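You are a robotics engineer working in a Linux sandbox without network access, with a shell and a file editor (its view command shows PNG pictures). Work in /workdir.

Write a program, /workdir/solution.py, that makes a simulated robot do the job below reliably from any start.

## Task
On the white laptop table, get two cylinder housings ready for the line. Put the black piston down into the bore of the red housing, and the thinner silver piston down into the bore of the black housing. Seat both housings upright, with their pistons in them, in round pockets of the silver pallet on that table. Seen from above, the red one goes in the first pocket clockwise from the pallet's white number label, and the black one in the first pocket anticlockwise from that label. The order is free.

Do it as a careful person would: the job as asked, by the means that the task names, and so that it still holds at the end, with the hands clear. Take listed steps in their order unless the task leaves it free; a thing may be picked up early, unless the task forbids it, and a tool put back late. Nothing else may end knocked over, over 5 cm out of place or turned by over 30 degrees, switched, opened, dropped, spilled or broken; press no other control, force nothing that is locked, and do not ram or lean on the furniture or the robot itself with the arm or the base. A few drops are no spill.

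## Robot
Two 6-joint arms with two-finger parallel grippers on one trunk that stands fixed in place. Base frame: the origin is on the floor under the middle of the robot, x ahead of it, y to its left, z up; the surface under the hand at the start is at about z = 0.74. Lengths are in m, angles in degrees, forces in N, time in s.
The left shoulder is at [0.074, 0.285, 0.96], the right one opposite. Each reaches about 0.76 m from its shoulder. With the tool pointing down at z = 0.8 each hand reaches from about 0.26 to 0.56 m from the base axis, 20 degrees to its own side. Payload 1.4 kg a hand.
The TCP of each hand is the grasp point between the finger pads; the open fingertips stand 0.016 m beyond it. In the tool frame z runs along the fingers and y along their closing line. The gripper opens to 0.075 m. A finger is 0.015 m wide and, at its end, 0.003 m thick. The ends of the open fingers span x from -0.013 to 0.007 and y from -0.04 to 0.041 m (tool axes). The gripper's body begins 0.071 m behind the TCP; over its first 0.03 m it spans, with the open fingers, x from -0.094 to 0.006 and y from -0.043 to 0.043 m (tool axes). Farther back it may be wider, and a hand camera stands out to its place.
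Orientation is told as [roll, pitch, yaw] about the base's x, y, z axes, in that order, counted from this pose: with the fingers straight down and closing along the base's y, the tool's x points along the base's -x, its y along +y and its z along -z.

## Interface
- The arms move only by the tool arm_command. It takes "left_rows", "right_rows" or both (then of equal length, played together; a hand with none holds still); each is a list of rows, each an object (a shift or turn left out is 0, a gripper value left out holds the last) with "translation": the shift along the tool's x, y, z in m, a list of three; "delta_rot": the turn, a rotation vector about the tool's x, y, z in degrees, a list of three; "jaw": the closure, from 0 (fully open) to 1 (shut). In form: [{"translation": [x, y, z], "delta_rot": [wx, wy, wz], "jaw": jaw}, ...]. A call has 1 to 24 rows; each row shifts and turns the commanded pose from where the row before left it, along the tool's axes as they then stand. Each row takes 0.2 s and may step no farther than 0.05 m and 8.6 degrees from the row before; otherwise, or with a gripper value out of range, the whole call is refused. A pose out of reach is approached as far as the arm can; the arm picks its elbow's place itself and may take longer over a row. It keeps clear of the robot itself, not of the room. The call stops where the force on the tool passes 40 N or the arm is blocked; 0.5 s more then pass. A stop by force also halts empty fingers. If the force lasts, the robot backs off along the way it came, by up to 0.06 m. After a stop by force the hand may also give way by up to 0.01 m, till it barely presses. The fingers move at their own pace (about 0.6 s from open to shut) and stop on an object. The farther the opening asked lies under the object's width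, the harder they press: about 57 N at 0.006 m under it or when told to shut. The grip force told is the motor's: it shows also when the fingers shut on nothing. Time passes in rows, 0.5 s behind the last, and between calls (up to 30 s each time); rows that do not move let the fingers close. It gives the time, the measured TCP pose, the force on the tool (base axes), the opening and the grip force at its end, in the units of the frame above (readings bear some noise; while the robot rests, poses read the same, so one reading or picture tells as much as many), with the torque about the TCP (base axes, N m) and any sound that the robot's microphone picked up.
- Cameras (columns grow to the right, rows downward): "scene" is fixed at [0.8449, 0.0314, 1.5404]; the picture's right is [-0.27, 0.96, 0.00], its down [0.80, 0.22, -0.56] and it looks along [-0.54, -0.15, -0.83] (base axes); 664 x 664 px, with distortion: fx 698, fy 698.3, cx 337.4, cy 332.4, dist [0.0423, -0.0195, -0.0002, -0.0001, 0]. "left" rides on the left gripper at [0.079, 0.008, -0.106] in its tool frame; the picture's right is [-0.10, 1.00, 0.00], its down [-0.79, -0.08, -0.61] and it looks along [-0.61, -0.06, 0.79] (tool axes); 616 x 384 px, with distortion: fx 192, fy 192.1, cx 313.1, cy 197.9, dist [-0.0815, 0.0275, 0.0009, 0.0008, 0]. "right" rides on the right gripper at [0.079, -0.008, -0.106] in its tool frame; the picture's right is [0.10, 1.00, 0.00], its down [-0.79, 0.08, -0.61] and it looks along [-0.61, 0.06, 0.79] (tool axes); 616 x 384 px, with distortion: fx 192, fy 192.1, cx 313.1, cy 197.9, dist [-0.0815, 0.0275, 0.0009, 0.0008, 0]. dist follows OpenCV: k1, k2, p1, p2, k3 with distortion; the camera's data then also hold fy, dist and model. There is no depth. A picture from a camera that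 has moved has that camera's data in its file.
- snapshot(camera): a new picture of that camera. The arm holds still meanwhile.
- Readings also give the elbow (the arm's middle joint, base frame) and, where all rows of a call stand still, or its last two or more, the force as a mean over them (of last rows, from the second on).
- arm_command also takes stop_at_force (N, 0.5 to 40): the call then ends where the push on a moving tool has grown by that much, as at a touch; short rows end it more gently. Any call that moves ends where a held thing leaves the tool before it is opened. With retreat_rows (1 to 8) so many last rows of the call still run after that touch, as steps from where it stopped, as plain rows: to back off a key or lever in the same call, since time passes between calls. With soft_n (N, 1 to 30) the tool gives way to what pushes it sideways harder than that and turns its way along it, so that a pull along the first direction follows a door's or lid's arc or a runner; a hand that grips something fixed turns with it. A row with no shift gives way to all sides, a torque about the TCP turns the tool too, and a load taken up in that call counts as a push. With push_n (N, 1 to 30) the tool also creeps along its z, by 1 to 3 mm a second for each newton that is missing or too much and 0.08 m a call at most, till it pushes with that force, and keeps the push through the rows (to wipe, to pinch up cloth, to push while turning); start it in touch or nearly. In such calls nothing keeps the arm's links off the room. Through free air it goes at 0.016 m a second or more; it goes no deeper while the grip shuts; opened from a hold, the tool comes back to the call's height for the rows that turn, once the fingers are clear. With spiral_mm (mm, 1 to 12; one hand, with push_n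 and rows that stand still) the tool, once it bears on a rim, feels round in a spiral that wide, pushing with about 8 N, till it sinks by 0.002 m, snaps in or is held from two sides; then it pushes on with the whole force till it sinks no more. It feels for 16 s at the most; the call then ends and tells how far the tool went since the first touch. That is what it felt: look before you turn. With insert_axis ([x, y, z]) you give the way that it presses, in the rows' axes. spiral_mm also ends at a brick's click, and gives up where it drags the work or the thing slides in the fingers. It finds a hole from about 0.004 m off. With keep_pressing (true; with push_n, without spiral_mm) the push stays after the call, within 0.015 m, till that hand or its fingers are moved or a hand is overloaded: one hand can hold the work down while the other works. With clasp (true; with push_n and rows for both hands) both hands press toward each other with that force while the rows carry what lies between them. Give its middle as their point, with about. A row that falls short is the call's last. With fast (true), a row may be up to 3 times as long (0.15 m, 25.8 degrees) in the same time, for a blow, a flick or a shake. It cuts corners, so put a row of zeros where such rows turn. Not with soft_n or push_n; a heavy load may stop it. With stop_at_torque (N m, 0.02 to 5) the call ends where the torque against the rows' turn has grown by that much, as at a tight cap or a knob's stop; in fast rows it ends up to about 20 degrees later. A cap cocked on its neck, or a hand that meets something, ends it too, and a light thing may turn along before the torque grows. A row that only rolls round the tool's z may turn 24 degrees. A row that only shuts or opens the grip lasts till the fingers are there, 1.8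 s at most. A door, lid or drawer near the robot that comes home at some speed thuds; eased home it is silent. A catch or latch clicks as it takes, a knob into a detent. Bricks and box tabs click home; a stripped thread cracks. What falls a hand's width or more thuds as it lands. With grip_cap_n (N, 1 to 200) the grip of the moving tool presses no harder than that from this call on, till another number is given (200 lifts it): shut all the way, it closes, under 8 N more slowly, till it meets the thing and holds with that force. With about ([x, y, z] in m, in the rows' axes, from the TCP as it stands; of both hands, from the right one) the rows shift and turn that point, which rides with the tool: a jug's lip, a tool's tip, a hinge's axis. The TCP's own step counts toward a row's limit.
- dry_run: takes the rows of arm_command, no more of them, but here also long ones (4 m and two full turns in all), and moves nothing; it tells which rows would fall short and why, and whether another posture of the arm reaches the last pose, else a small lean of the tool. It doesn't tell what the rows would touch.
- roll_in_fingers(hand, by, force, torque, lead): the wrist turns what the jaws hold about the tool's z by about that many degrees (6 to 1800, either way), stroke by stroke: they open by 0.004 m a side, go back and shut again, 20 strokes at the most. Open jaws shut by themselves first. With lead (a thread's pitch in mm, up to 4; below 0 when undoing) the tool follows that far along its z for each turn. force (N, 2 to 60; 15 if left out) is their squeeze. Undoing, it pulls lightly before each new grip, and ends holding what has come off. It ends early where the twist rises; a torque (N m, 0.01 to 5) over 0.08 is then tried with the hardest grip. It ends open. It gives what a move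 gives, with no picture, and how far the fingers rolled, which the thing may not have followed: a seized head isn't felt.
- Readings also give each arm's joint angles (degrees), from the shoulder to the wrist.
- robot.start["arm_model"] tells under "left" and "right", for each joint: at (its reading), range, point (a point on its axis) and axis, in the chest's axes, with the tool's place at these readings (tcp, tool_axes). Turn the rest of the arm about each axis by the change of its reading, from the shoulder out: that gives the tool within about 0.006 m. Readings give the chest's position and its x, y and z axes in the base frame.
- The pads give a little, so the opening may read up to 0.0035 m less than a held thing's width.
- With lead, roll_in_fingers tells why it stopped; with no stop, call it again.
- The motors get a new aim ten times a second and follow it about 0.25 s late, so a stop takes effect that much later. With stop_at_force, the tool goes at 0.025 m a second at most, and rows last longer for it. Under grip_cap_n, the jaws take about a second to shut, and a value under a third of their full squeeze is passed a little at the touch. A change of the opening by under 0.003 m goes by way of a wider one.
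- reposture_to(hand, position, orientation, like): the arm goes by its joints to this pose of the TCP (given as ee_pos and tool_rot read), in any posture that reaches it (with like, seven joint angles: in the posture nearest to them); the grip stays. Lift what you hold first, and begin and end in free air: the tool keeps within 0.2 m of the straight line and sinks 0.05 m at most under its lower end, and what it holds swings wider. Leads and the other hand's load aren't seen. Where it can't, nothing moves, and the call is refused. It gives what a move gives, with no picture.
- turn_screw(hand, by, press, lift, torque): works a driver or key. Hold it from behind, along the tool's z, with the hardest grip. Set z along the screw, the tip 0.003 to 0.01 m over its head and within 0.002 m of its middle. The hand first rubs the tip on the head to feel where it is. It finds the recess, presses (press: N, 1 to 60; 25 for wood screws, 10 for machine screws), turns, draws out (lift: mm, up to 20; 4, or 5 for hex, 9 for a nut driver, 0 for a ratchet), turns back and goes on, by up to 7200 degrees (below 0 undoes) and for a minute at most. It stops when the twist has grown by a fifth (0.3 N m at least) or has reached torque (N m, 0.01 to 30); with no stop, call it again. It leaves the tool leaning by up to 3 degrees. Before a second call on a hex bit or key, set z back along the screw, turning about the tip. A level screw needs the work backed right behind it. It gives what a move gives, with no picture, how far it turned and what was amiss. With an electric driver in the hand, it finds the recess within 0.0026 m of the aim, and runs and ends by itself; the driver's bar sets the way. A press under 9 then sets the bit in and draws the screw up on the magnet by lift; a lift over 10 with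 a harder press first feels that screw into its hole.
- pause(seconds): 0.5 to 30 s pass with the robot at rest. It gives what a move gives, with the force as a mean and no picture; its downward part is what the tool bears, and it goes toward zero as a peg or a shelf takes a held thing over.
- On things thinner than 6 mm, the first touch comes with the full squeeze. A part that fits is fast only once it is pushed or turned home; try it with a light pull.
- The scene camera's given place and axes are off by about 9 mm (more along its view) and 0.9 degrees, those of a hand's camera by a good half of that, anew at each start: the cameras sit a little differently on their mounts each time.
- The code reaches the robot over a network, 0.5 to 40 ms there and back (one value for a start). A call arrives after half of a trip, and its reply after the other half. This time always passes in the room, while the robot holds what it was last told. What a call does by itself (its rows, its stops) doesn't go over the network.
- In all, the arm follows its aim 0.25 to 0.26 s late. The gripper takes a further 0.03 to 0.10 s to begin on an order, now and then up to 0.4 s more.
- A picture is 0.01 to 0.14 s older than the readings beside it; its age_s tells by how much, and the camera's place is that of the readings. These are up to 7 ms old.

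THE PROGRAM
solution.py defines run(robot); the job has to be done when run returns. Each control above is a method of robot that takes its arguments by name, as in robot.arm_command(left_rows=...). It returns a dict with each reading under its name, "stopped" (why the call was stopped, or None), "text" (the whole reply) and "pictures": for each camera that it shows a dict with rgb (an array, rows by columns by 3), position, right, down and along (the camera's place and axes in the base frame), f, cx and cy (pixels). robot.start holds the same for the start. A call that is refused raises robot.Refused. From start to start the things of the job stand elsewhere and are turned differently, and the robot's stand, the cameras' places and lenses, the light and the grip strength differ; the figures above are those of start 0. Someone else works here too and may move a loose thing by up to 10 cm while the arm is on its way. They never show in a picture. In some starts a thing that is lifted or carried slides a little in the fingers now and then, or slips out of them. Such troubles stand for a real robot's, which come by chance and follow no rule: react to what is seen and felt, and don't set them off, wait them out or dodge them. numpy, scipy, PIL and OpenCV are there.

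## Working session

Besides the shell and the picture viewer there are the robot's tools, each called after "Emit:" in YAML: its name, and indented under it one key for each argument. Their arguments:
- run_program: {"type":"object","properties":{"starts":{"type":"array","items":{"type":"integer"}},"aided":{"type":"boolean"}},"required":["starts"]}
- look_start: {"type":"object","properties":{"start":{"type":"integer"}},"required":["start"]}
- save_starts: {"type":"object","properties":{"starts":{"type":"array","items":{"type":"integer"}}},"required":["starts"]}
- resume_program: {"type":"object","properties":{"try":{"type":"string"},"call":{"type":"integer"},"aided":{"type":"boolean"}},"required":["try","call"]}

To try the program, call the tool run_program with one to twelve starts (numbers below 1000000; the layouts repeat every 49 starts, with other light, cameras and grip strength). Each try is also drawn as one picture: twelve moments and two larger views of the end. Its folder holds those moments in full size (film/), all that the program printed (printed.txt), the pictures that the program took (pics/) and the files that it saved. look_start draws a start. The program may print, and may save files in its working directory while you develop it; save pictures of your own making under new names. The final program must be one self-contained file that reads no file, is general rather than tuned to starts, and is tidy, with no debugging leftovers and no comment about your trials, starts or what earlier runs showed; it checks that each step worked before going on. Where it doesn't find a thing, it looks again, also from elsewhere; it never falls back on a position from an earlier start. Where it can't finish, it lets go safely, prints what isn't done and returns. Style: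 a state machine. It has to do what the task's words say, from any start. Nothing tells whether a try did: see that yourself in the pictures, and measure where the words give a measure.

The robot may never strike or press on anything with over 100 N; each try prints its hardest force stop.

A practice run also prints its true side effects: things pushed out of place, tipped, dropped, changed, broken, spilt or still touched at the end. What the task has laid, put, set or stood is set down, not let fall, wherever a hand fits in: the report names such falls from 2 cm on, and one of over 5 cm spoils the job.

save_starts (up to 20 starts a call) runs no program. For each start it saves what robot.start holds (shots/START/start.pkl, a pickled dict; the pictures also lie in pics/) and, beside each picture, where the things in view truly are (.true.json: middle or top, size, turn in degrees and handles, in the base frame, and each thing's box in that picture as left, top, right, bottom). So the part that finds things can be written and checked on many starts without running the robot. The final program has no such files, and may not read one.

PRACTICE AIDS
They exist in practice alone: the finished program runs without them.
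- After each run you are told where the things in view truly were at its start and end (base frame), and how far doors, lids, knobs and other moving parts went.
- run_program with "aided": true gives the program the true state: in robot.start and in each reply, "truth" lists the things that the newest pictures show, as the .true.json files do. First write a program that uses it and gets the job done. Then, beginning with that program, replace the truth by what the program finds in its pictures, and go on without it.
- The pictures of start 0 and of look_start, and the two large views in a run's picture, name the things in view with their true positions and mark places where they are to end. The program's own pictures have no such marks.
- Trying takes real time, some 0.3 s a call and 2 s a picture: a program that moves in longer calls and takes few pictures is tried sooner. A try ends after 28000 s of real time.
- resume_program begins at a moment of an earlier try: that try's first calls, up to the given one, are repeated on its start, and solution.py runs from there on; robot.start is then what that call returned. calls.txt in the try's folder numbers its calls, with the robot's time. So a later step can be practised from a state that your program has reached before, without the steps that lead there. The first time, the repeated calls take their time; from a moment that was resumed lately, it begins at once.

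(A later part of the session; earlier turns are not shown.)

Emit:
run_program:
  starts: [303,241,244,245,246,247,248,249,250,251,253,254]
  aided: true

```text
start 303: the program ran to its end; ended at 248 s after 164 calls; force stops 0; side effects: none; picture: runs/041_start303/film.png
truly, at the start (base frame, m): large piston middle [0.61, -0.204, 0.752], turned 57.0 degrees; housing red top [0.588, -0.293, 0.743], turned 112.0 degrees; small piston middle [0.51, -0.245, 0.752], turned -127.0 degrees; housing black top [0.357, -0.058, 0.743], turned -12.0 degrees; large-bore housing middle [0.588, -0.293, 0.752], turned 102.0 degrees; fourth pocket of pallet 04 top [0.293, 0.047, 0.777], turned 138.0 degrees; small-bore housing middle [0.357, -0.058, 0.752], turned 82.0 degrees; second pocket of pallet 04 top [0.219, -0.035, 0.777], turned 138.0 degrees; network plug tab middle [0.344, -0.25, 0.765], turned to -0.0 degrees (shut 0.0, open 18.0); carrier pallet middle [0.281, -0.018, 0.76], turned 138.0 degrees; network plug middle [0.344, -0.25, 0.754], turned -137.0 degrees; laptop middle [0.228, -0.413, 0.752], turned -137.0 degrees; large-bore housing middle [0.516, -0.375, 0.752], turned 135.0 degrees; laptop lid middle [0.358, -0.553, 0.869], turned to 125.1 degrees (shut 0.0, open 135.0); network lead middle [0.514, -0.081, 0.745]; charging lead middle [0.369, -0.654, 0.745]
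truly, at the end (base frame, m): large piston middle [0.293, 0.046, 0.792], turned 111.0 degrees; housing red top [0.293, 0.046, 0.78], turned 175.0 degrees; small piston middle [0.219, -0.035, 0.792], turned 25.0 degrees; housing black top [0.219, -0.035, 0.78], turned 21.0 degrees; large-bore housing middle [0.293, 0.046, 0.789], turned 165.0 degrees; fourth pocket of pallet 04 top [0.293, 0.047, 0.777], turned 138.0 degrees; small-bore housing middle [0.219, -0.035, 0.789], turned 115.0 degrees; second pocket of pallet 04 top [0.219, -0.035, 0.777], turned 138.0 degrees; laptop lid middle [0.358, -0.553, 0.869], turned to 125.1 degrees (shut 0.0, open 135.0); laptop middle [0.228, -0.413, 0.752], turned -137.0 degrees; network plug tab middle [0.344, -0.25, 0.765], turned to -0.0 degrees (shut 0.0, open 18.0); network plug middle [0.344, -0.25, 0.754], turned -137.0 degrees
truly, parts that move: network plug tab turns from 0 (shut) to 18 (open) degrees: -0 at the start, -0 to -0 on the way, -0 at the end; laptop lid turns from 0 (shut) to 135 (open) degrees: 125.1 at the start, 125.1 to 125.1 on the way, 125.1 at the end; air pressure knob turns from 0 (shut) to 240 (open) degrees: 180 at the start, 180 to 180 on the way, 180 at the end
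Done: both housings are in their pockets, each with its piston.

start 241: the program ran to its end; ended at 213 s after 157 calls; force stops 0; side effects: none; picture: runs/041_start241/film.png
truly, at the start (base frame, m): large piston middle [0.651, -0.262, 0.752], turned 15.0 degrees; housing red top [0.507, -0.299, 0.743], turned 141.0 degrees; small piston middle [0.588, -0.329, 0.752], turned 89.0 degrees; housing black top [0.52, -0.205, 0.743], turned -109.0 degrees; large-bore housing middle [0.507, -0.299, 0.752], turned 131.0 degrees; fourth pocket of pallet 04 top [0.381, -0.166, 0.777], turned -45.0 degrees; small-bore housing middle [0.52, -0.205, 0.752], turned -15.0 degrees; second pocket of pallet 04 top [0.46, -0.088, 0.777], turned -45.0 degrees; network plug tab middle [0.379, -0.285, 0.765], turned to -0.0 degrees (shut 0.0, open 18.0); laptop middle [0.263, -0.448, 0.752], turned -137.0 degrees; network plug middle [0.379, -0.285, 0.754], turned -137.0 degrees; laptop lid middle [0.394, -0.588, 0.869], turned to 125.1 degrees (shut 0.0, open 135.0); carrier pallet middle [0.397, -0.103, 0.76], turned -45.0 degrees; large-bore housing middle [0.552, -0.41, 0.752], turned 135.0 degrees; network lead middle [0.549, -0.116, 0.745]
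truly, at the end (base frame, m): large piston middle [0.38, -0.167, 0.792], turned 42.0 degrees; housing red top [0.381, -0.167, 0.78], turned 172.0 degrees; small piston middle [0.459, -0.088, 0.792], turned 116.0 degrees; housing black top [0.459, -0.088, 0.78], turned -93.0 degrees; large-bore housing middle [0.381, -0.167, 0.789], turned 162.0 degrees; fourth pocket of pallet 04 top [0.381, -0.166, 0.777], turned -45.0 degrees; small-bore housing middle [0.459, -0.088, 0.789], turned 1.0 degrees; second pocket of pallet 04 top [0.46, -0.088, 0.777], turned -45.0 degrees; laptop lid middle [0.394, -0.588, 0.869], turned to 125.1 degrees (shut 0.0, open 135.0); laptop middle [0.263, -0.448, 0.752], turned -137.0 degrees; network plug tab middle [0.379, -0.285, 0.765], turned to -0.0 degrees (shut 0.0, open 18.0); network plug middle [0.379, -0.285, 0.754], turned -137.0 degrees
truly, parts that move: network plug tab turns from 0 (shut) to 18 (open) degrees: -0 at the start, -0 to -0 on the way, -0 at the end; laptop lid turns from 0 (shut) to 135 (open) degrees: 125.1 at the start, 125.1 to 125.1 on the way, 125.1 at the end; air pressure knob turns from 0 (shut) to 240 (open) degrees: 180 at the start, 180 to 180 on the way, 180 at the end
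Done: both housings are in their pockets, each with its piston.

start 244: the program ran to its end; ended at 275 s after 193 calls; force stops 0; side effects: none; picture: runs/041_start244/film.png
truly, at the start (base frame, m): large piston middle [0.723, -0.103, 0.752], turned -59.0 degrees; housing red top [0.67, -0.185, 0.743], turned 33.0 degrees; small piston middle [0.497, -0.241, 0.752], turned 8.0 degrees; housing black top [0.581, -0.234, 0.743], turned -98.0 degrees; large-bore housing middle [0.67, -0.185, 0.752], turned 23.0 degrees; fourth pocket of pallet 04 top [0.304, -0.078, 0.777], turned -55.0 degrees; small-bore housing middle [0.581, -0.234, 0.752], turned -4.0 degrees; second pocket of pallet 04 top [0.395, -0.015, 0.777], turned -55.0 degrees; carrier pallet middle [0.331, -0.018, 0.76], turned -55.0 degrees; network plug tab middle [0.344, -0.25, 0.765], turned to -0.0 degrees (shut 0.0, open 18.0); network plug middle [0.344, -0.25, 0.754], turned -137.0 degrees; network lead middle [0.514, -0.081, 0.745]; laptop middle [0.228, -0.413, 0.752], turned -137.0 degrees; laptop lid middle [0.358, -0.553, 0.869], turned to 125.1 degrees (shut 0.0, open 135.0); large-bore housing middle [0.516, -0.375, 0.752], turned 135.0 degrees
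truly, at the end (base frame, m): large piston middle [0.313, -0.07, 0.792], turned -111.0 degrees; housing red top [0.313, -0.071, 0.78], turned 102.0 degrees; small piston middle [0.402, -0.006, 0.792], turned 34.0 degrees; housing black top [0.402, -0.006, 0.78], turned -23.0 degrees; large-bore housing middle [0.313, -0.071, 0.789], turned 92.0 degrees; fourth pocket of pallet 04 top [0.313, -0.071, 0.777], turned -54.0 degrees; small-bore housing middle [0.402, -0.006, 0.789], turned 71.0 degrees; second pocket of pallet 04 top [0.403, -0.005, 0.777], turned -54.0 degrees; laptop lid middle [0.358, -0.553, 0.869], turned to 125.1 degrees (shut 0.0, open 135.0); laptop middle [0.228, -0.413, 0.752], turned -137.0 degrees; network plug tab middle [0.344, -0.25, 0.765], turned to -0.0 degrees (shut 0.0, open 18.0); network plug middle [0.344, -0.25, 0.754], turned -137.0 degrees
truly, parts that move: network plug tab turns from 0 (shut) to 18 (open) degrees: -0 at the start, -0 to -0 on the way, -0 at the end; laptop lid turns from 0 (shut) to 135 (open) degrees: 125.1 at the start, 125.1 to 125.1 on the way, 125.1 at the end; air pressure knob turns from 0 (shut) to 240 (open) degrees: 180 at the start, 180 to 180 on the way, 180 at the end
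Done: both housings are in their pockets, each with its piston.

start 245: the program ran to its end; ended at 234 s after 170 calls; force stops 0; side effects: none; picture: runs/041_start245/film.png
truly, at the start (base frame, m): large piston middle [0.654, -0.234, 0.752], turned -20.0 degrees; housing red top [0.497, -0.279, 0.743], turned -120.0 degrees; small piston middle [0.449, -0.339, 0.752], turned -133.0 degrees; housing black top [0.462, -0.214, 0.743], turned -99.0 degrees; large-bore housing middle [0.497, -0.279, 0.752], turned -130.0 degrees; fourth pocket of pallet 04 top [0.367, -0.044, 0.777], turned -20.0 degrees; small-bore housing middle [0.462, -0.214, 0.752], turned -5.0 degrees; second pocket of pallet 04 top [0.405, 0.061, 0.777], turned -20.0 degrees; carrier pallet middle [0.354, 0.021, 0.76], turned -20.0 degrees; network plug tab middle [0.308, -0.285, 0.765], turned to -0.0 degrees (shut 0.0, open 18.0); network plug middle [0.309, -0.285, 0.754], turned -137.0 degrees; laptop lid middle [0.323, -0.588, 0.869], turned to 125.1 degrees (shut 0.0, open 135.0); laptop middle [0.192, -0.448, 0.752], turned -137.0 degrees; large-bore housing middle [0.481, -0.41, 0.752], turned 135.0 degrees; network lead middle [0.479, -0.116, 0.745]
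truly, at the end (base frame, m): large piston middle [0.369, -0.042, 0.792], turned 20.0 degrees; housing red top [0.368, -0.043, 0.78], turned -131.0 degrees; small piston middle [0.405, 0.062, 0.792], turned -82.0 degrees; housing black top [0.405, 0.062, 0.78], turned -64.0 degrees; large-bore housing middle [0.368, -0.043, 0.789], turned -141.0 degrees; fourth pocket of pallet 04 top [0.369, -0.042, 0.777], turned -19.0 degrees; small-bore housing middle [0.405, 0.062, 0.789], turned 30.0 degrees; second pocket of pallet 04 top [0.406, 0.063, 0.777], turned -19.0 degrees; laptop lid middle [0.323, -0.588, 0.869], turned to 125.1 degrees (shut 0.0, open 135.0); laptop middle [0.192, -0.448, 0.752], turned -137.0 degrees; network plug tab middle [0.308, -0.285, 0.765], turned to -0.0 degrees (shut 0.0, open 18.0); network plug middle [0.309, -0.285, 0.754], turned -137.0 degrees; large-bore housing middle [0.481, -0.41, 0.752], turned 135.0 degrees
truly, parts that move: network plug tab turns from 0 (shut) to 18 (open) degrees: -0 at the start, -0 to -0 on the way, -0 at the end; laptop lid turns from 0 (shut) to 135 (open) degrees: 125.1 at the start, 125.1 to 125.1 on the way, 125.1 at the end; air pressure knob turns from 0 (shut) to 240 (open) degrees: 180 at the start, 180 to 180 on the way, 180 at the end
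Done: both housings are in their pockets, each with its piston.

start 246: the program ran to its end; ended at 193 s after 134 calls; force stops 0; side effects: none; picture: runs/041_start246/film.png
truly, at the start (base frame, m): large piston middle [0.627, -0.066, 0.752], turned -148.0 degrees; housing red top [0.588, -0.229, 0.743], turned -25.0 degrees; small piston middle [0.471, -0.239, 0.752], turned -112.0 degrees; housing black top [0.425, -0.1, 0.752], turned 135.0 degrees; large-bore housing middle [0.588, -0.229, 0.752], turned -35.0 degrees; fourth pocket of pallet 04 top [0.393, 0.079, 0.777], turned 83.0 degrees; small-bore housing middle [0.429, -0.102, 0.761], turned -125.0 degrees; second pocket of pallet 04 top [0.283, 0.092, 0.777], turned 83.0 degrees; network plug tab middle [0.308, -0.215, 0.765], turned to -0.0 degrees (shut 0.0, open 18.0); network plug middle [0.309, -0.214, 0.754], turned -137.0 degrees; carrier pallet middle [0.333, 0.052, 0.76], turned 83.0 degrees; large-bore housing middle [0.481, -0.339, 0.752], turned 135.0 degrees; network lead middle [0.482, -0.05, 0.746]; laptop middle [0.192, -0.378, 0.752], turned -137.0 degrees; laptop lid middle [0.323, -0.518, 0.869], turned to 125.1 degrees (shut 0.0, open 135.0); paper sheet middle [0.721, -0.3, 0.74]
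truly, at the end (base frame, m): large piston middle [0.391, 0.077, 0.792], turned -124.0 degrees; housing red top [0.392, 0.078, 0.78], turned 19.0 degrees; small piston middle [0.283, 0.091, 0.792], turned -54.0 degrees; housing black top [0.283, 0.091, 0.78], turned -153.0 degrees; large-bore housing middle [0.392, 0.078, 0.789], turned 9.0 degrees; fourth pocket of pallet 04 top [0.393, 0.079, 0.777], turned 83.0 degrees; small-bore housing middle [0.283, 0.091, 0.789], turned -59.0 degrees; second pocket of pallet 04 top [0.283, 0.092, 0.777], turned 83.0 degrees; laptop lid middle [0.323, -0.518, 0.868], turned to 125.3 degrees (shut 0.0, open 135.0); laptop middle [0.192, -0.378, 0.752], turned -137.0 degrees; network plug tab middle [0.308, -0.215, 0.765], turned to -0.0 degrees (shut 0.0, open 18.0); network plug middle [0.309, -0.214, 0.754], turned -137.0 degrees; large-bore housing middle [0.481, -0.339, 0.752], turned 135.0 degrees
truly, parts that move: network plug tab turns from 0 (shut) to 18 (open) degrees: -0 at the start, -0 to -0 on the way, -0 at the end; laptop lid turns from 0 (shut) to 135 (open) degrees: 125.1 at the start, 125.1 to 125.3 on the way, 125.3 at the end; air pressure knob turns from 0 (shut) to 240 (open) degrees: 180 at the start, 180 to 180 on the way, 180 at the end
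Done: both housings are in their pockets, each with its piston.

start 247: the program ran to its end; ended at 202 s after 148 calls; force stops 0; side effects: none; picture: runs/041_start247/film.png
truly, at the start (base frame, m): large piston middle [0.548, -0.223, 0.752], turned -164.0 degrees; housing red top [0.595, -0.26, 0.743], turned -135.0 degrees; small piston middle [0.577, -0.308, 0.752], turned -83.0 degrees; housing black top [0.474, -0.179, 0.743], turned 41.0 degrees; large-bore housing middle [0.595, -0.26, 0.752], turned -145.0 degrees; fourth pocket of pallet 04 top [0.374, -0.008, 0.777], turned 136.0 degrees; small-bore housing middle [0.474, -0.179, 0.752], turned 135.0 degrees; second pocket of pallet 04 top [0.296, -0.088, 0.777], turned 136.0 degrees; carrier pallet middle [0.359, -0.072, 0.76], turned 136.0 degrees; network plug tab middle [0.344, -0.25, 0.765], turned to -0.0 degrees (shut 0.0, open 18.0); network plug middle [0.344, -0.25, 0.754], turned -137.0 degrees; laptop middle [0.228, -0.413, 0.752], turned -137.0 degrees; laptop lid middle [0.358, -0.553, 0.869], turned to 125.1 degrees (shut 0.0, open 135.0); large-bore housing middle [0.516, -0.375, 0.752], turned 135.0 degrees; network lead middle [0.514, -0.081, 0.745]
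truly, at the end (base frame, m): large piston middle [0.374, -0.008, 0.792], turned -138.0 degrees; housing red top [0.373, -0.008, 0.78], turned -133.0 degrees; small piston middle [0.296, -0.088, 0.792], turned -27.0 degrees; housing black top [0.296, -0.088, 0.78], turned 67.0 degrees; large-bore housing middle [0.373, -0.008, 0.789], turned -143.0 degrees; fourth pocket of pallet 04 top [0.374, -0.008, 0.777], turned 136.0 degrees; small-bore housing middle [0.296, -0.088, 0.789], turned 161.0 degrees; second pocket of pallet 04 top [0.296, -0.088, 0.777], turned 136.0 degrees; laptop lid middle [0.358, -0.553, 0.869], turned to 125.1 degrees (shut 0.0, open 135.0); laptop middle [0.228, -0.413, 0.752], turned -137.0 degrees; network plug tab middle [0.344, -0.25, 0.765], turned to -0.0 degrees (shut 0.0, open 18.0); network plug middle [0.344, -0.25, 0.754], turned -137.0 degrees
truly, parts that move: network plug tab turns from 0 (shut) to 18 (open) degrees: -0 at the start, -0 to -0 on the way, -0 at the end; laptop lid turns from 0 (shut) to 135 (open) degrees: 125.1 at the start, 125.1 to 125.1 on the way, 125.1 at the end; air pressure knob turns from 0 (shut) to 240 (open) degrees: 180 at the start, 180 to 180 on the way, 180 at the end
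Done: both housings are in their pockets, each with its piston.

start 248: the program ran to its end; ended at 229 s after 168 calls; force stops 0; side effects: none; picture: runs/041_start248/film.png
truly, at the start (base frame, m): large piston middle [0.722, -0.152, 0.752], turned -23.0 degrees; housing red top [0.643, -0.247, 0.743], turned -109.0 degrees; small piston middle [0.559, -0.354, 0.752], turned 131.0 degrees; housing black top [0.545, -0.301, 0.743], turned 37.0 degrees; large-bore housing middle [0.643, -0.247, 0.752], turned -119.0 degrees; fourth pocket of pallet 04 top [0.451, 0.04, 0.777], turned 78.0 degrees; small-bore housing middle [0.545, -0.301, 0.752], turned 131.0 degrees; second pocket of pallet 04 top [0.342, 0.063, 0.777], turned 78.0 degrees; network plug tab middle [0.344, -0.25, 0.765], turned to -0.0 degrees (shut 0.0, open 18.0); carrier pallet middle [0.389, 0.018, 0.76], turned 78.0 degrees; network plug middle [0.344, -0.25, 0.754], turned -137.0 degrees; laptop lid middle [0.358, -0.553, 0.869], turned to 125.1 degrees (shut 0.0, open 135.0); laptop middle [0.228, -0.413, 0.752], turned -137.0 degrees; large-bore housing middle [0.516, -0.375, 0.752], turned 135.0 degrees; network lead middle [0.514, -0.081, 0.745]
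truly, at the end (base frame, m): large piston middle [0.453, 0.04, 0.792], turned -10.0 degrees; housing red top [0.452, 0.04, 0.78], turned -88.0 degrees; small piston middle [0.342, 0.064, 0.792], turned -165.0 degrees; housing black top [0.343, 0.064, 0.78], turned 87.0 degrees; large-bore housing middle [0.452, 0.04, 0.789], turned -98.0 degrees; fourth pocket of pallet 04 top [0.452, 0.04, 0.777], turned 77.0 degrees; small-bore housing middle [0.343, 0.064, 0.789], turned -179.0 degrees; second pocket of pallet 04 top [0.343, 0.064, 0.777], turned 77.0 degrees; laptop lid middle [0.358, -0.553, 0.869], turned to 125.1 degrees (shut 0.0, open 135.0); laptop middle [0.228, -0.413, 0.752], turned -137.0 degrees; network plug tab middle [0.344, -0.25, 0.765], turned to -0.0 degrees (shut 0.0, open 18.0); network plug middle [0.344, -0.25, 0.754], turned -137.0 degrees
truly, parts that move: network plug tab turns from 0 (shut) to 18 (open) degrees: -0 at the start, -0 to -0 on the way, -0 at the end; laptop lid turns from 0 (shut) to 135 (open) degrees: 125.1 at the start, 125.1 to 125.1 on the way, 125.1 at the end; air pressure knob turns from 0 (shut) to 240 (open) degrees: 180 at the start, 180 to 180 on the way, 180 at the end
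the red housing is not seated
Done: both housings are in their pockets, each with its piston.

start 249: the program ran to its end; ended at 220 s after 162 calls; force stops 0; side effects: none; picture: runs/041_start249/film.png
truly, at the start (base frame, m): large piston middle [0.709, -0.232, 0.752], turned 93.0 degrees; housing red top [0.677, -0.28, 0.743], turned 126.0 degrees; small piston middle [0.607, -0.32, 0.752], turned -165.0 degrees; housing black top [0.515, -0.298, 0.743], turned -94.0 degrees; large-bore housing middle [0.677, -0.28, 0.752], turned 116.0 degrees; fourth pocket of pallet 04 top [0.259, -0.065, 0.777], turned -122.0 degrees; small-bore housing middle [0.515, -0.298, 0.752], turned 0.0 degrees; second pocket of pallet 04 top [0.353, -0.124, 0.777], turned -122.0 degrees; carrier pallet middle [0.325, -0.066, 0.76], turned -122.0 degrees; network plug tab middle [0.379, -0.285, 0.765], turned to -0.0 degrees (shut 0.0, open 18.0); network plug middle [0.379, -0.285, 0.754], turned -137.0 degrees; laptop middle [0.263, -0.448, 0.752], turned -137.0 degrees; laptop lid middle [0.394, -0.588, 0.869], turned to 125.1 degrees (shut 0.0, open 135.0); network lead middle [0.549, -0.116, 0.745]; large-bore housing middle [0.552, -0.41, 0.752], turned 135.0 degrees
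truly, at the end (base frame, m): large piston middle [0.259, -0.066, 0.792], turned 178.0 degrees; housing red top [0.259, -0.066, 0.78], turned 174.0 degrees; small piston middle [0.352, -0.124, 0.792], turned -120.0 degrees; housing black top [0.352, -0.124, 0.78], turned -63.0 degrees; large-bore housing middle [0.259, -0.066, 0.789], turned 164.0 degrees; fourth pocket of pallet 04 top [0.259, -0.065, 0.777], turned -122.0 degrees; small-bore housing middle [0.352, -0.124, 0.789], turned 31.0 degrees; second pocket of pallet 04 top [0.353, -0.124, 0.777], turned -122.0 degrees; laptop lid middle [0.394, -0.588, 0.869], turned to 125.1 degrees (shut 0.0, open 135.0); laptop middle [0.263, -0.448, 0.752], turned -137.0 degrees; network plug tab middle [0.379, -0.285, 0.765], turned to -0.0 degrees (shut 0.0, open 18.0); network plug middle [0.379, -0.285, 0.754], turned -137.0 degrees
truly, parts that move: network plug tab turns from 0 (shut) to 18 (open) degrees: -0 at the start, -0 to -0 on the way, -0 at the end; laptop lid turns from 0 (shut) to 135 (open) degrees: 125.1 at the start, 125.1 to 125.1 on the way, 125.1 at the end; air pressure knob turns from 0 (shut) to 240 (open) degrees: 180 at the start, 180 to 180 on the way, 180 at the end
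Done: both housings are in their pockets, each with its piston.

start 250: the program ran to its end; ended at 331 s after 187 calls; force stops 0; side effects: none; picture: runs/041_start250/film.png
truly, at the start (base frame, m): large piston middle [0.684, -0.165, 0.752], turned -119.0 degrees; housing red top [0.556, -0.327, 0.743], turned -42.0 degrees; small piston middle [0.484, -0.46, 0.752], turned 76.0 degrees; housing black top [0.487, -0.14, 0.753], turned 62.0 degrees; large-bore housing middle [0.556, -0.327, 0.752], turned -52.0 degrees; fourth pocket of pallet 04 top [0.293, -0.052, 0.777], turned -136.0 degrees; small-bore housing middle [0.485, -0.141, 0.762], turned 153.0 degrees; second pocket of pallet 04 top [0.37, -0.131, 0.777], turned -136.0 degrees; carrier pallet middle [0.356, -0.068, 0.76], turned -136.0 degrees; network plug tab middle [0.379, -0.285, 0.765], turned to -0.0 degrees (shut 0.0, open 18.0); network plug middle [0.379, -0.285, 0.754], turned -137.0 degrees; laptop middle [0.263, -0.448, 0.752], turned -137.0 degrees; laptop lid middle [0.394, -0.588, 0.869], turned to 125.2 degrees (shut 0.0, open 135.0); network lead middle [0.549, -0.12, 0.746]; large-bore housing middle [0.552, -0.41, 0.752], turned 135.0 degrees
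truly, at the end (base frame, m): large piston middle [0.293, -0.052, 0.792], turned -90.0 degrees; housing red top [0.292, -0.052, 0.78], turned 9.0 degrees; small piston middle [0.37, -0.131, 0.792], turned 55.0 degrees; housing black top [0.37, -0.132, 0.78], turned 31.0 degrees; large-bore housing middle [0.292, -0.052, 0.789], turned -1.0 degrees; fourth pocket of pallet 04 top [0.293, -0.052, 0.777], turned -136.0 degrees; small-bore housing middle [0.37, -0.132, 0.789], turned 125.0 degrees; second pocket of pallet 04 top [0.371, -0.131, 0.777], turned -136.0 degrees; laptop lid middle [0.396, -0.591, 0.866], turned to 127.3 degrees (shut 0.0, open 135.0); laptop middle [0.263, -0.448, 0.752], turned -137.0 degrees; network plug tab middle [0.379, -0.285, 0.765], turned to -0.0 degrees (shut 0.0, open 18.0); network plug middle [0.379, -0.285, 0.754], turned -137.0 degrees
truly, parts that move: network plug tab turns from 0 (shut) to 18 (open) degrees: -0 at the start, -0 to -0 on the way, -0 at the end; laptop lid turns from 0 (shut) to 135 (open) degrees: 125.2 at the start, 80.7 to 127.3 on the way, 127.3 at the end; air pressure knob turns from 0 (shut) to 240 (open) degrees: 180 at the start, 180 to 180 on the way, 180 at the end
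Done: both housings are in their pockets, each with its piston.

start 251: the program ran to its end; ended at 223 s after 163 calls; force stops 0; side effects: none; picture: runs/041_start251/film.png
truly, at the start (base frame, m): large piston middle [0.668, -0.173, 0.752], turned -17.0 degrees; housing red top [0.477, -0.277, 0.743], turned -56.0 degrees; small piston middle [0.434, -0.378, 0.752], turned -90.0 degrees; housing black top [0.399, -0.31, 0.743], turned -76.0 degrees; large-bore housing middle [0.477, -0.277, 0.752], turned -66.0 degrees; fourth pocket of pallet 04 top [0.471, -0.009, 0.777], turned 28.0 degrees; small-bore housing middle [0.399, -0.31, 0.752], turned 18.0 degrees; second pocket of pallet 04 top [0.419, 0.089, 0.777], turned 28.0 degrees; network plug tab middle [0.308, -0.285, 0.765], turned to -0.0 degrees (shut 0.0, open 18.0); network plug middle [0.309, -0.285, 0.754], turned -137.0 degrees; large-bore housing middle [0.481, -0.41, 0.752], turned 135.0 degrees; laptop lid middle [0.323, -0.588, 0.869], turned to 125.1 degrees (shut 0.0, open 135.0); laptop middle [0.192, -0.448, 0.752], turned -137.0 degrees; network lead middle [0.479, -0.116, 0.745]; air shut-off valve middle [0.727, 0.55, 0.853], turned to 90.0 degrees (shut 0.0, open 90.0); emergency stop middle [0.537, 0.742, 0.87], slid to 0.0 (shut 0.0, open 0.007)
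truly, at the end (base frame, m): large piston middle [0.471, -0.009, 0.792], turned 4.0 degrees; housing red top [0.471, -0.009, 0.78], turned -24.0 degrees; small piston middle [0.42, 0.089, 0.792], turned -13.0 degrees; housing black top [0.42, 0.09, 0.78], turned -10.0 degrees; large-bore housing middle [0.471, -0.009, 0.789], turned -34.0 degrees; fourth pocket of pallet 04 top [0.472, -0.009, 0.777], turned 28.0 degrees; small-bore housing middle [0.42, 0.09, 0.789], turned 84.0 degrees; second pocket of pallet 04 top [0.42, 0.089, 0.777], turned 28.0 degrees; laptop lid middle [0.323, -0.588, 0.869], turned to 125.1 degrees (shut 0.0, open 135.0); laptop middle [0.192, -0.448, 0.752], turned -137.0 degrees; network plug tab middle [0.308, -0.285, 0.765], turned to -0.0 degrees (shut 0.0, open 18.0); network plug middle [0.309, -0.285, 0.754], turned -137.0 degrees; large-bore housing middle [0.481, -0.41, 0.752], turned 135.0 degrees
truly, parts that move: network plug tab turns from 0 (shut) to 18 (open) degrees: -0 at the start, -0 to -0 on the way, -0 at the end; laptop lid turns from 0 (shut) to 135 (open) degrees: 125.1 at the start, 125.1 to 125.1 on the way, 125.1 at the end; air shut-off valve turns from 0 (shut) to 90 (open) degrees: 90 at the start, 90 to 90 on the way, 90 at the end; emergency stop slides from 0 (shut) to 7 (open) mm: 0 at the start, 0 to 0 on the way, 0 at the end; main switch turns from 0 (shut) to 90 (open) degrees: 90 at the start, 90 to 90 on the way, 90 at the end; air pressure knob turns from 0 (shut) to 240 (open) degrees: 180 at the start, 180 to 180 on the way, 180 at the end
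Done: both housings are in their pockets, each with its piston.

start 253: the program ran to its end; ended at 241 s after 168 calls; force stops 0; side effects: none; picture: runs/041_start253/film.png
truly, at the start (base frame, m): large piston middle [0.714, -0.096, 0.752], turned -177.0 degrees; housing red top [0.58, -0.279, 0.743], turned -59.0 degrees; small piston middle [0.524, -0.438, 0.752], turned 98.0 degrees; housing black top [0.444, -0.175, 0.743], turned -90.0 degrees; large-bore housing middle [0.58, -0.279, 0.752], turned -69.0 degrees; fourth pocket of pallet 04 top [0.426, -0.037, 0.777], turned 12.0 degrees; small-bore housing middle [0.444, -0.175, 0.752], turned 4.0 degrees; second pocket of pallet 04 top [0.402, 0.072, 0.777], turned 12.0 degrees; carrier pallet middle [0.381, 0.011, 0.76], turned 12.0 degrees; network plug tab middle [0.344, -0.25, 0.765], turned to -0.0 degrees (shut 0.0, open 18.0); network plug middle [0.344, -0.25, 0.754], turned -137.0 degrees; laptop middle [0.228, -0.413, 0.752], turned -137.0 degrees; laptop lid middle [0.358, -0.553, 0.869], turned to 125.1 degrees (shut 0.0, open 135.0); network lead middle [0.514, -0.081, 0.745]; large-bore housing middle [0.516, -0.375, 0.752], turned 135.0 degrees; charging plug middle [0.235, -0.597, 0.752], turned -137.0 degrees
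truly, at the end (base frame, m): large piston middle [0.426, -0.036, 0.792], turned -158.0 degrees; housing red top [0.426, -0.035, 0.78], turned -29.0 degrees; small piston middle [0.404, 0.074, 0.792], turned -158.0 degrees; housing black top [0.404, 0.073, 0.78], turned -32.0 degrees; large-bore housing middle [0.426, -0.035, 0.789], turned -39.0 degrees; fourth pocket of pallet 04 top [0.427, -0.035, 0.777], turned 12.0 degrees; small-bore housing middle [0.404, 0.073, 0.789], turned 62.0 degrees; second pocket of pallet 04 top [0.404, 0.074, 0.777], turned 12.0 degrees; laptop lid middle [0.358, -0.553, 0.869], turned to 125.1 degrees (shut 0.0, open 135.0); laptop middle [0.228, -0.413, 0.752], turned -137.0 degrees; network plug tab middle [0.344, -0.25, 0.765], turned to -0.0 degrees (shut 0.0, open 18.0); network plug middle [0.344, -0.25, 0.754], turned -137.0 degrees; charging plug middle [0.235, -0.597, 0.752], turned -137.0 degrees; large-bore housing middle [0.516, -0.375, 0.752], turned 135.0 degrees
truly, parts that move: network plug tab turns from 0 (shut) to 18 (open) degrees: -0 at the start, -0 to -0 on the way, -0 at the end; laptop lid turns from 0 (shut) to 135 (open) degrees: 125.1 at the start, 125.1 to 125.1 on the way, 125.1 at the end; air pressure knob turns from 0 (shut) to 240 (open) degrees: 180 at the start, 180 to 180 on the way, 180 at the end
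Done: both housings are in their pockets, each with its piston.

start 254: the program ran to its end; ended at 231 s after 148 calls; force stops 0; side effects: none; picture: runs/041_start254/film.png
truly, at the start (base frame, m): large piston middle [0.61, -0.204, 0.752], turned 57.0 degrees; housing red top [0.588, -0.293, 0.743], turned 112.0 degrees; small piston middle [0.51, -0.245, 0.752], turned -127.0 degrees; housing black top [0.357, -0.058, 0.743], turned -12.0 degrees; large-bore housing middle [0.588, -0.293, 0.752], turned 102.0 degrees; fourth pocket of pallet 04 top [0.293, 0.047, 0.777], turned 138.0 degrees; small-bore housing middle [0.357, -0.058, 0.752], turned 82.0 degrees; second pocket of pallet 04 top [0.219, -0.035, 0.777], turned 138.0 degrees; carrier pallet middle [0.281, -0.018, 0.76], turned 138.0 degrees; network plug tab middle [0.344, -0.25, 0.765], turned to -0.0 degrees (shut 0.0, open 18.0); network plug middle [0.344, -0.25, 0.754], turned -137.0 degrees; laptop middle [0.228, -0.413, 0.752], turned -137.0 degrees; laptop lid middle [0.358, -0.553, 0.869], turned to 125.1 degrees (shut 0.0, open 135.0); network lead middle [0.514, -0.081, 0.745]; large-bore housing middle [0.516, -0.375, 0.752], turned 135.0 degrees
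truly, at the end (base frame, m): large piston middle [0.293, 0.046, 0.792], turned 107.0 degrees; housing red top [0.293, 0.046, 0.78], turned 173.0 degrees; small piston middle [0.218, -0.036, 0.792], turned -22.0 degrees; housing black top [0.218, -0.036, 0.78], turned 38.0 degrees; large-bore housing middle [0.293, 0.046, 0.789], turned 163.0 degrees; fourth pocket of pallet 04 top [0.293, 0.047, 0.777], turned 138.0 degrees; small-bore housing middle [0.218, -0.036, 0.789], turned 132.0 degrees; second pocket of pallet 04 top [0.219, -0.035, 0.777], turned 138.0 degrees; laptop lid middle [0.358, -0.553, 0.869], turned to 125.1 degrees (shut 0.0, open 135.0); laptop middle [0.228, -0.413, 0.752], turned -137.0 degrees; network plug tab middle [0.344, -0.25, 0.765], turned to -0.0 degrees (shut 0.0, open 18.0); network plug middle [0.344, -0.25, 0.754], turned -137.0 degrees
truly, parts that move: network plug tab turns from 0 (shut) to 18 (open) degrees: -0 at the start, -0 to -0 on the way, -0 at the end; laptop lid turns from 0 (shut) to 135 (open) degrees: 125.1 at the start, 125.1 to 125.1 on the way, 125.1 at the end; air pressure knob turns from 0 (shut) to 240 (open) degrees: 180 at the start, 180 to 180 on the way, 180 at the end
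Done: both housings are in their pockets, each with its piston.
```

```bash
cd /workdir/dev; cp -r src bak/src_041; cat src/30_shapes.py | sed -n 150,293p
```

```text
    def hide(self, view, pose):
        """Mark in a view what the part covers."""
        for radius, *ends in self.cylinders:
            view.hide(carry(pose, circles(radius + MM, *ends)))


HOUSING_BODY = ((19.9 * MM, 0, 25 * MM),)
BORE_FLOOR = 3 * MM
ROD = (4 * MM, 3 * MM, 24 * MM)
RED_HOUSING = Turned("red", "housing", HOUSING_BODY, ((10.4 * MM, 1), (12.7 * MM, -1)), (-1.0, -1.2, -1.5, -1.2))
BLACK_HOUSING = Turned("black", "housing", HOUSING_BODY, ((8.5 * MM, 1), (11.7 * MM, -1)), (-1.3, -1.9, -2.4, -1.3))
SILVER_HOUSING = Turned("silver", "housing", HOUSING_BODY, ((10.4 * MM, 1), (12.7 * MM, -1)), (-0.2, -0.3, -0.8, 0))
BLACK_PISTON = Turned("black", "piston", ((10 * MM, 0, 3 * MM), ROD), (), (-1.6, -1.6))
SILVER_PISTON = Turned("silver", "piston", ((8 * MM, 0, 3 * MM), ROD), ((2.2 * MM, 1),), (-0.3, 0.03, -0.7))
PARTS = (RED_HOUSING, BLACK_HOUSING, SILVER_HOUSING, BLACK_PISTON, SILVER_PISTON)


@dataclass
class RodEnd(Shape):
    """What shows of a piston that is down in its bore."""
    piston: Turned
    channel, faint = np.float32([0.7, 0.2, 0.1]), 4.0

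    def outline(self, eye):
        radius, _, top = ROD
        sign = -1 if self.piston.shiny else 1
        end = ring(radius, top, 20, sign)
        sides = [line(radius * out + top * Z, radius * out + (top - 6 * MM) * Z, 3, out, sign)
                 for out in heading(bearing(eye) + np.array([-90, 90]) * DEG)]
        return np.vstack([end[end[:, 6:9] @ eye < 0], *sides])


class Cell(Shape):
    """The fixed furniture, in a frame on the table under the end of the laptop's hinge.

    x runs along the hinge away from the laptop, y toward the front of the keyboard.
    """
    faint = 5.0
    table = np.array([[-570, -404], [410, -370], [385, 435], [-595, 401]]) * MM
    paper = np.array([[111, -298], [407, -288], [400, -77], [104, -87]]) * MM
    laptop = np.array([[-370, -12], [0, -12], [0, 250], [-370, 250]]) * MM
    laptop_height, table_thickness = 24 * MM, 28 * MM
    lead = np.array([[35, 162], [100, 167], [190, 182], [250, 187], [310, 181], [370, 159], [430, 118]]) * MM
    work_middle = np.array([180, 130, 0]) * MM

    @classmethod
    def outline(cls, eye):
        laptop = polygon(cls.laptop, 5 * MM, 1)
        laptop = laptop[laptop[:, 1] > cls.laptop[0, 1] + MM]
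        laptop[:, 2] = cls.laptop_height * (np.sum((eye - laptop[:, :3]) * laptop[:, 6:9], 1) < 0)
        table = polygon(cls.table, 8 * MM, -1)
        table = table[table[:, 0] > -0.1]
        underside = table[np.sum((eye - table[:, :3]) * table[:, 6:9], 1) > 0.1]
        underside[:, 2], underside[:, 9] = -cls.table_thickness, 0
        return np.vstack([laptop, table, underside, polygon(cls.paper, 5 * MM, -1)])


class Screen(Shape):
    """The white part of the laptop's screen, in the frame of the lid: y runs up the lid, z out of its back."""
    faint = 10.0
    edges = placed_outline(frame(-3 * MM * Z),
                           polygon(np.array([[-355, 20], [-15, 20], [-15, 208], [-355, 208]]) * MM, 5 * MM, -1))

    @classmethod
    def outline(cls, eye):
        return cls.edges


@dataclass
class Laptop(Shape):
    """The corner of the laptop as it shows from nearby, in the cell's frame."""
    angle: float = 125 * DEG                            # by which the lid is open
    faint = 10.0
    hinge = 29 * MM * Z
    lid_faces = np.array([-5, 7]) * MM

    @property
    def lid(self):
        return frame(self.hinge, turns(X, self.angle))

    def outline(self, eye):
        beside, _, behind = carry(inverse(self.lid), eye)
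        lid = [line((0, 0.01, z), (0, 0.2, z), 40, out * Z if beside > 0 else X, 1)
               for z, out in zip(self.lid_faces, (-1, 1)) if (beside > 0) != ((behind - z) * out > 0)]
        if behind < -0.01:
            lid.append(Screen.edges[(Screen.edges[:, 0] > -0.12) & (Screen.edges[:, 1] < 0.2)])
        rear, z = Cell.laptop[0, 1], MM if beside > 0 else Cell.laptop_height
        base = [line((0, rear + 4 * MM, z), (0, 0.13, z), 30, -Z if beside > 0 else X, 1)]
        if beside > 0.02 and eye[1] > 0:
            base.append(line((0, rear, 3 * MM), (0, rear, 21 * MM), 8, -Y, 1))
        return np.vstack([placed_outline(self.lid, edges) for edges in lid] + base)


class Pallet(Shape):
    """The pallet's top face; its x axis points at the number label."""
    top_z = 0.781
    half_size = np.array([62, 88.5]) * MM
    pocket = np.array([34, 55.5]) * MM
    pocket_depth = 4 * MM
    edges = np.vstack(
        [ring(20.6 * MM, 0.25 * MM, 48, 1, (sx * 34 * MM, sy * 55.5 * MM)) for sx in (-1, 1) for sy in (-1, 1)]
        + [ring(4.1 * MM, 0, 12, 1, (sx * 11 * MM, sy * 72.5 * MM)) for sx in (-1, 1) for sy in (-1, 1)]
        + [ring(2.6 * MM, 0, 12, 1),
           polygon(np.array([[41, -23.2], [56.6, -23.2], [56.6, 27.2], [41, 27.2]]) * MM, 2 * MM, -1),
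           polygon(np.array([[57.2, -71.3], [57.2, 71.3], [46.2, 82.3], [-46.2, 82.3], [-57.2, 71.3],
                             [-57.2, -71.3], [-46.2, -82.3], [46.2, -82.3]]) * MM, 4 * MM, 0)])

    @classmethod
    def outline(cls, eye):
        return cls.edges


@dataclass
class Fingers(Shape):
    """The two fingers at a given opening, in the tool frame."""
    width: float
    faint = 8.0
    # One finger, with y counted outward from its pad: three corners of its back, three of its pad.
    corners = np.array([[6.8, 2.95, 15.4], [6.9, 7.65, -11.8], [7.2, 18.1, -37.3],
                        [-2.6, 0, 17.1], [-16.8, 0, 1.6], [-32.6, 0, -22.6]]) * MM

    def placed(self, points, side):
        return (points + 0.5 * self.width * Y) * [1, side, 1]

    def outline(self, eye):
        edges = []
        for side in (-1, 1):
            corners = self.placed(self.corners, side)
            for first, count, out in ((0, 12, 1), (1, 10, 1), (3, 5, -1), (4, 8, -1)):
                start, step = corners[first], corners[first + 1] - corners[first]
                edges.append(line(start + 0.12 * step, start + 0.85 * step, count, side * out * Y, 1))
            tip = corners[0] - side * 1.4 * MM * Y
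            edges.append(line(tip - 0.3 * MM * Y, tip + 0.3 * MM * Y, 3, Z, 1))
        return np.vstack(edges)

    def hide(self, view, tool):
        """Mark in a hand camera's view what the fingers and the gripper's body cover."""
        view.hide(carry(tool, grid([-94, 6], [-43, 43], [-100, -71]) * MM))
        root = np.array([[7, 32, -66], [7, 0, -66], [-75, 0, -66], [7, 0, -12]]) * MM
        tip = np.r_[self.corners[[0, 1, 3, 4]], [[6.7 * MM, 0, 15.3 * MM], root[3]]]
        for side, block in itertools.product((-1, 1), (tip, np.r_[self.corners[[1, 2, 4, 5]], root])):
            view.hide(carry(tool, self.placed(block, side)))
        view.hidden = cv2.dilate(view.hidden, np.ones((4, 4), np.uint8))
```

Emit:
run_program:
  starts: [234]
  aided: true

```text
start 234: the program ran to its end; ended at 480 s after 237 calls; force stops 0; side effects: none; picture: runs/042_start234/film.png
truly, at the start (base frame, m): large piston middle [0.534, 0.423, 0.752], turned -3.0 degrees; housing red top [0.639, 0.286, 0.743], turned -147.0 degrees; small piston middle [0.79, 0.244, 0.752], turned -160.0 degrees; housing black top [0.5, 0.332, 0.743], turned 42.0 degrees; large-bore housing middle [0.639, 0.286, 0.752], turned -157.0 degrees; fourth pocket of pallet 04 top [0.383, 0.045, 0.777], turned -140.0 degrees; small-bore housing middle [0.5, 0.332, 0.752], turned 136.0 degrees; second pocket of pallet 04 top [0.455, -0.039, 0.777], turned -140.0 degrees; air pressure knob middle [0.263, 0.574, 0.943], turned to 180.0 degrees (shut 0.0, open 240.0); carrier pallet middle [0.445, 0.025, 0.76], turned -140.0 degrees; network lead middle [0.434, 0.302, 0.745]; teaching pin middle [0.3, 0.581, 0.805], turned -135.0 degrees; small piston middle [0.401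, 0.65, 0.818], turned -135.0 degrees; large piston middle [0.381, 0.67, 0.818], turned -135.0 degrees; small piston middle [0.418, 0.668, 0.818], turned -135.0 degrees; small piston middle [0.436, 0.685, 0.818], turned -135.0 degrees
truly, at the end (base frame, m): large piston middle [0.382, 0.046, 0.792], turned -6.0 degrees; housing red top [0.382, 0.046, 0.78], turned 174.0 degrees; small piston middle [0.79, 0.244, 0.752], turned -160.0 degrees; housing black top [0.455, -0.04, 0.78], turned -5.0 degrees; large-bore housing middle [0.382, 0.046, 0.789], turned 164.0 degrees; fourth pocket of pallet 04 top [0.383, 0.045, 0.777], turned -140.0 degrees; small-bore housing middle [0.455, -0.04, 0.789], turned 89.0 degrees; second pocket of pallet 04 top [0.455, -0.039, 0.777], turned -140.0 degrees; air pressure knob middle [0.263, 0.574, 0.943], turned to 180.0 degrees (shut 0.0, open 240.0); teaching pin middle [0.3, 0.581, 0.805], turned -135.0 degrees; network lead middle [0.434, 0.302, 0.745]
truly, parts that move: air pressure knob turns from 0 (shut) to 240 (open) degrees: 180 at the start, 180 to 180 on the way, 180 at the end; network plug tab turns from 0 (shut) to 18 (open) degrees: -0 at the start, -0 to -0 on the way, -0 at the end; laptop lid turns from 0 (shut) to 135 (open) degrees: 125.1 at the start, 125.1 to 125.1 on the way, 125.1 at the end
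Not done: the silver piston is not in its place.
```

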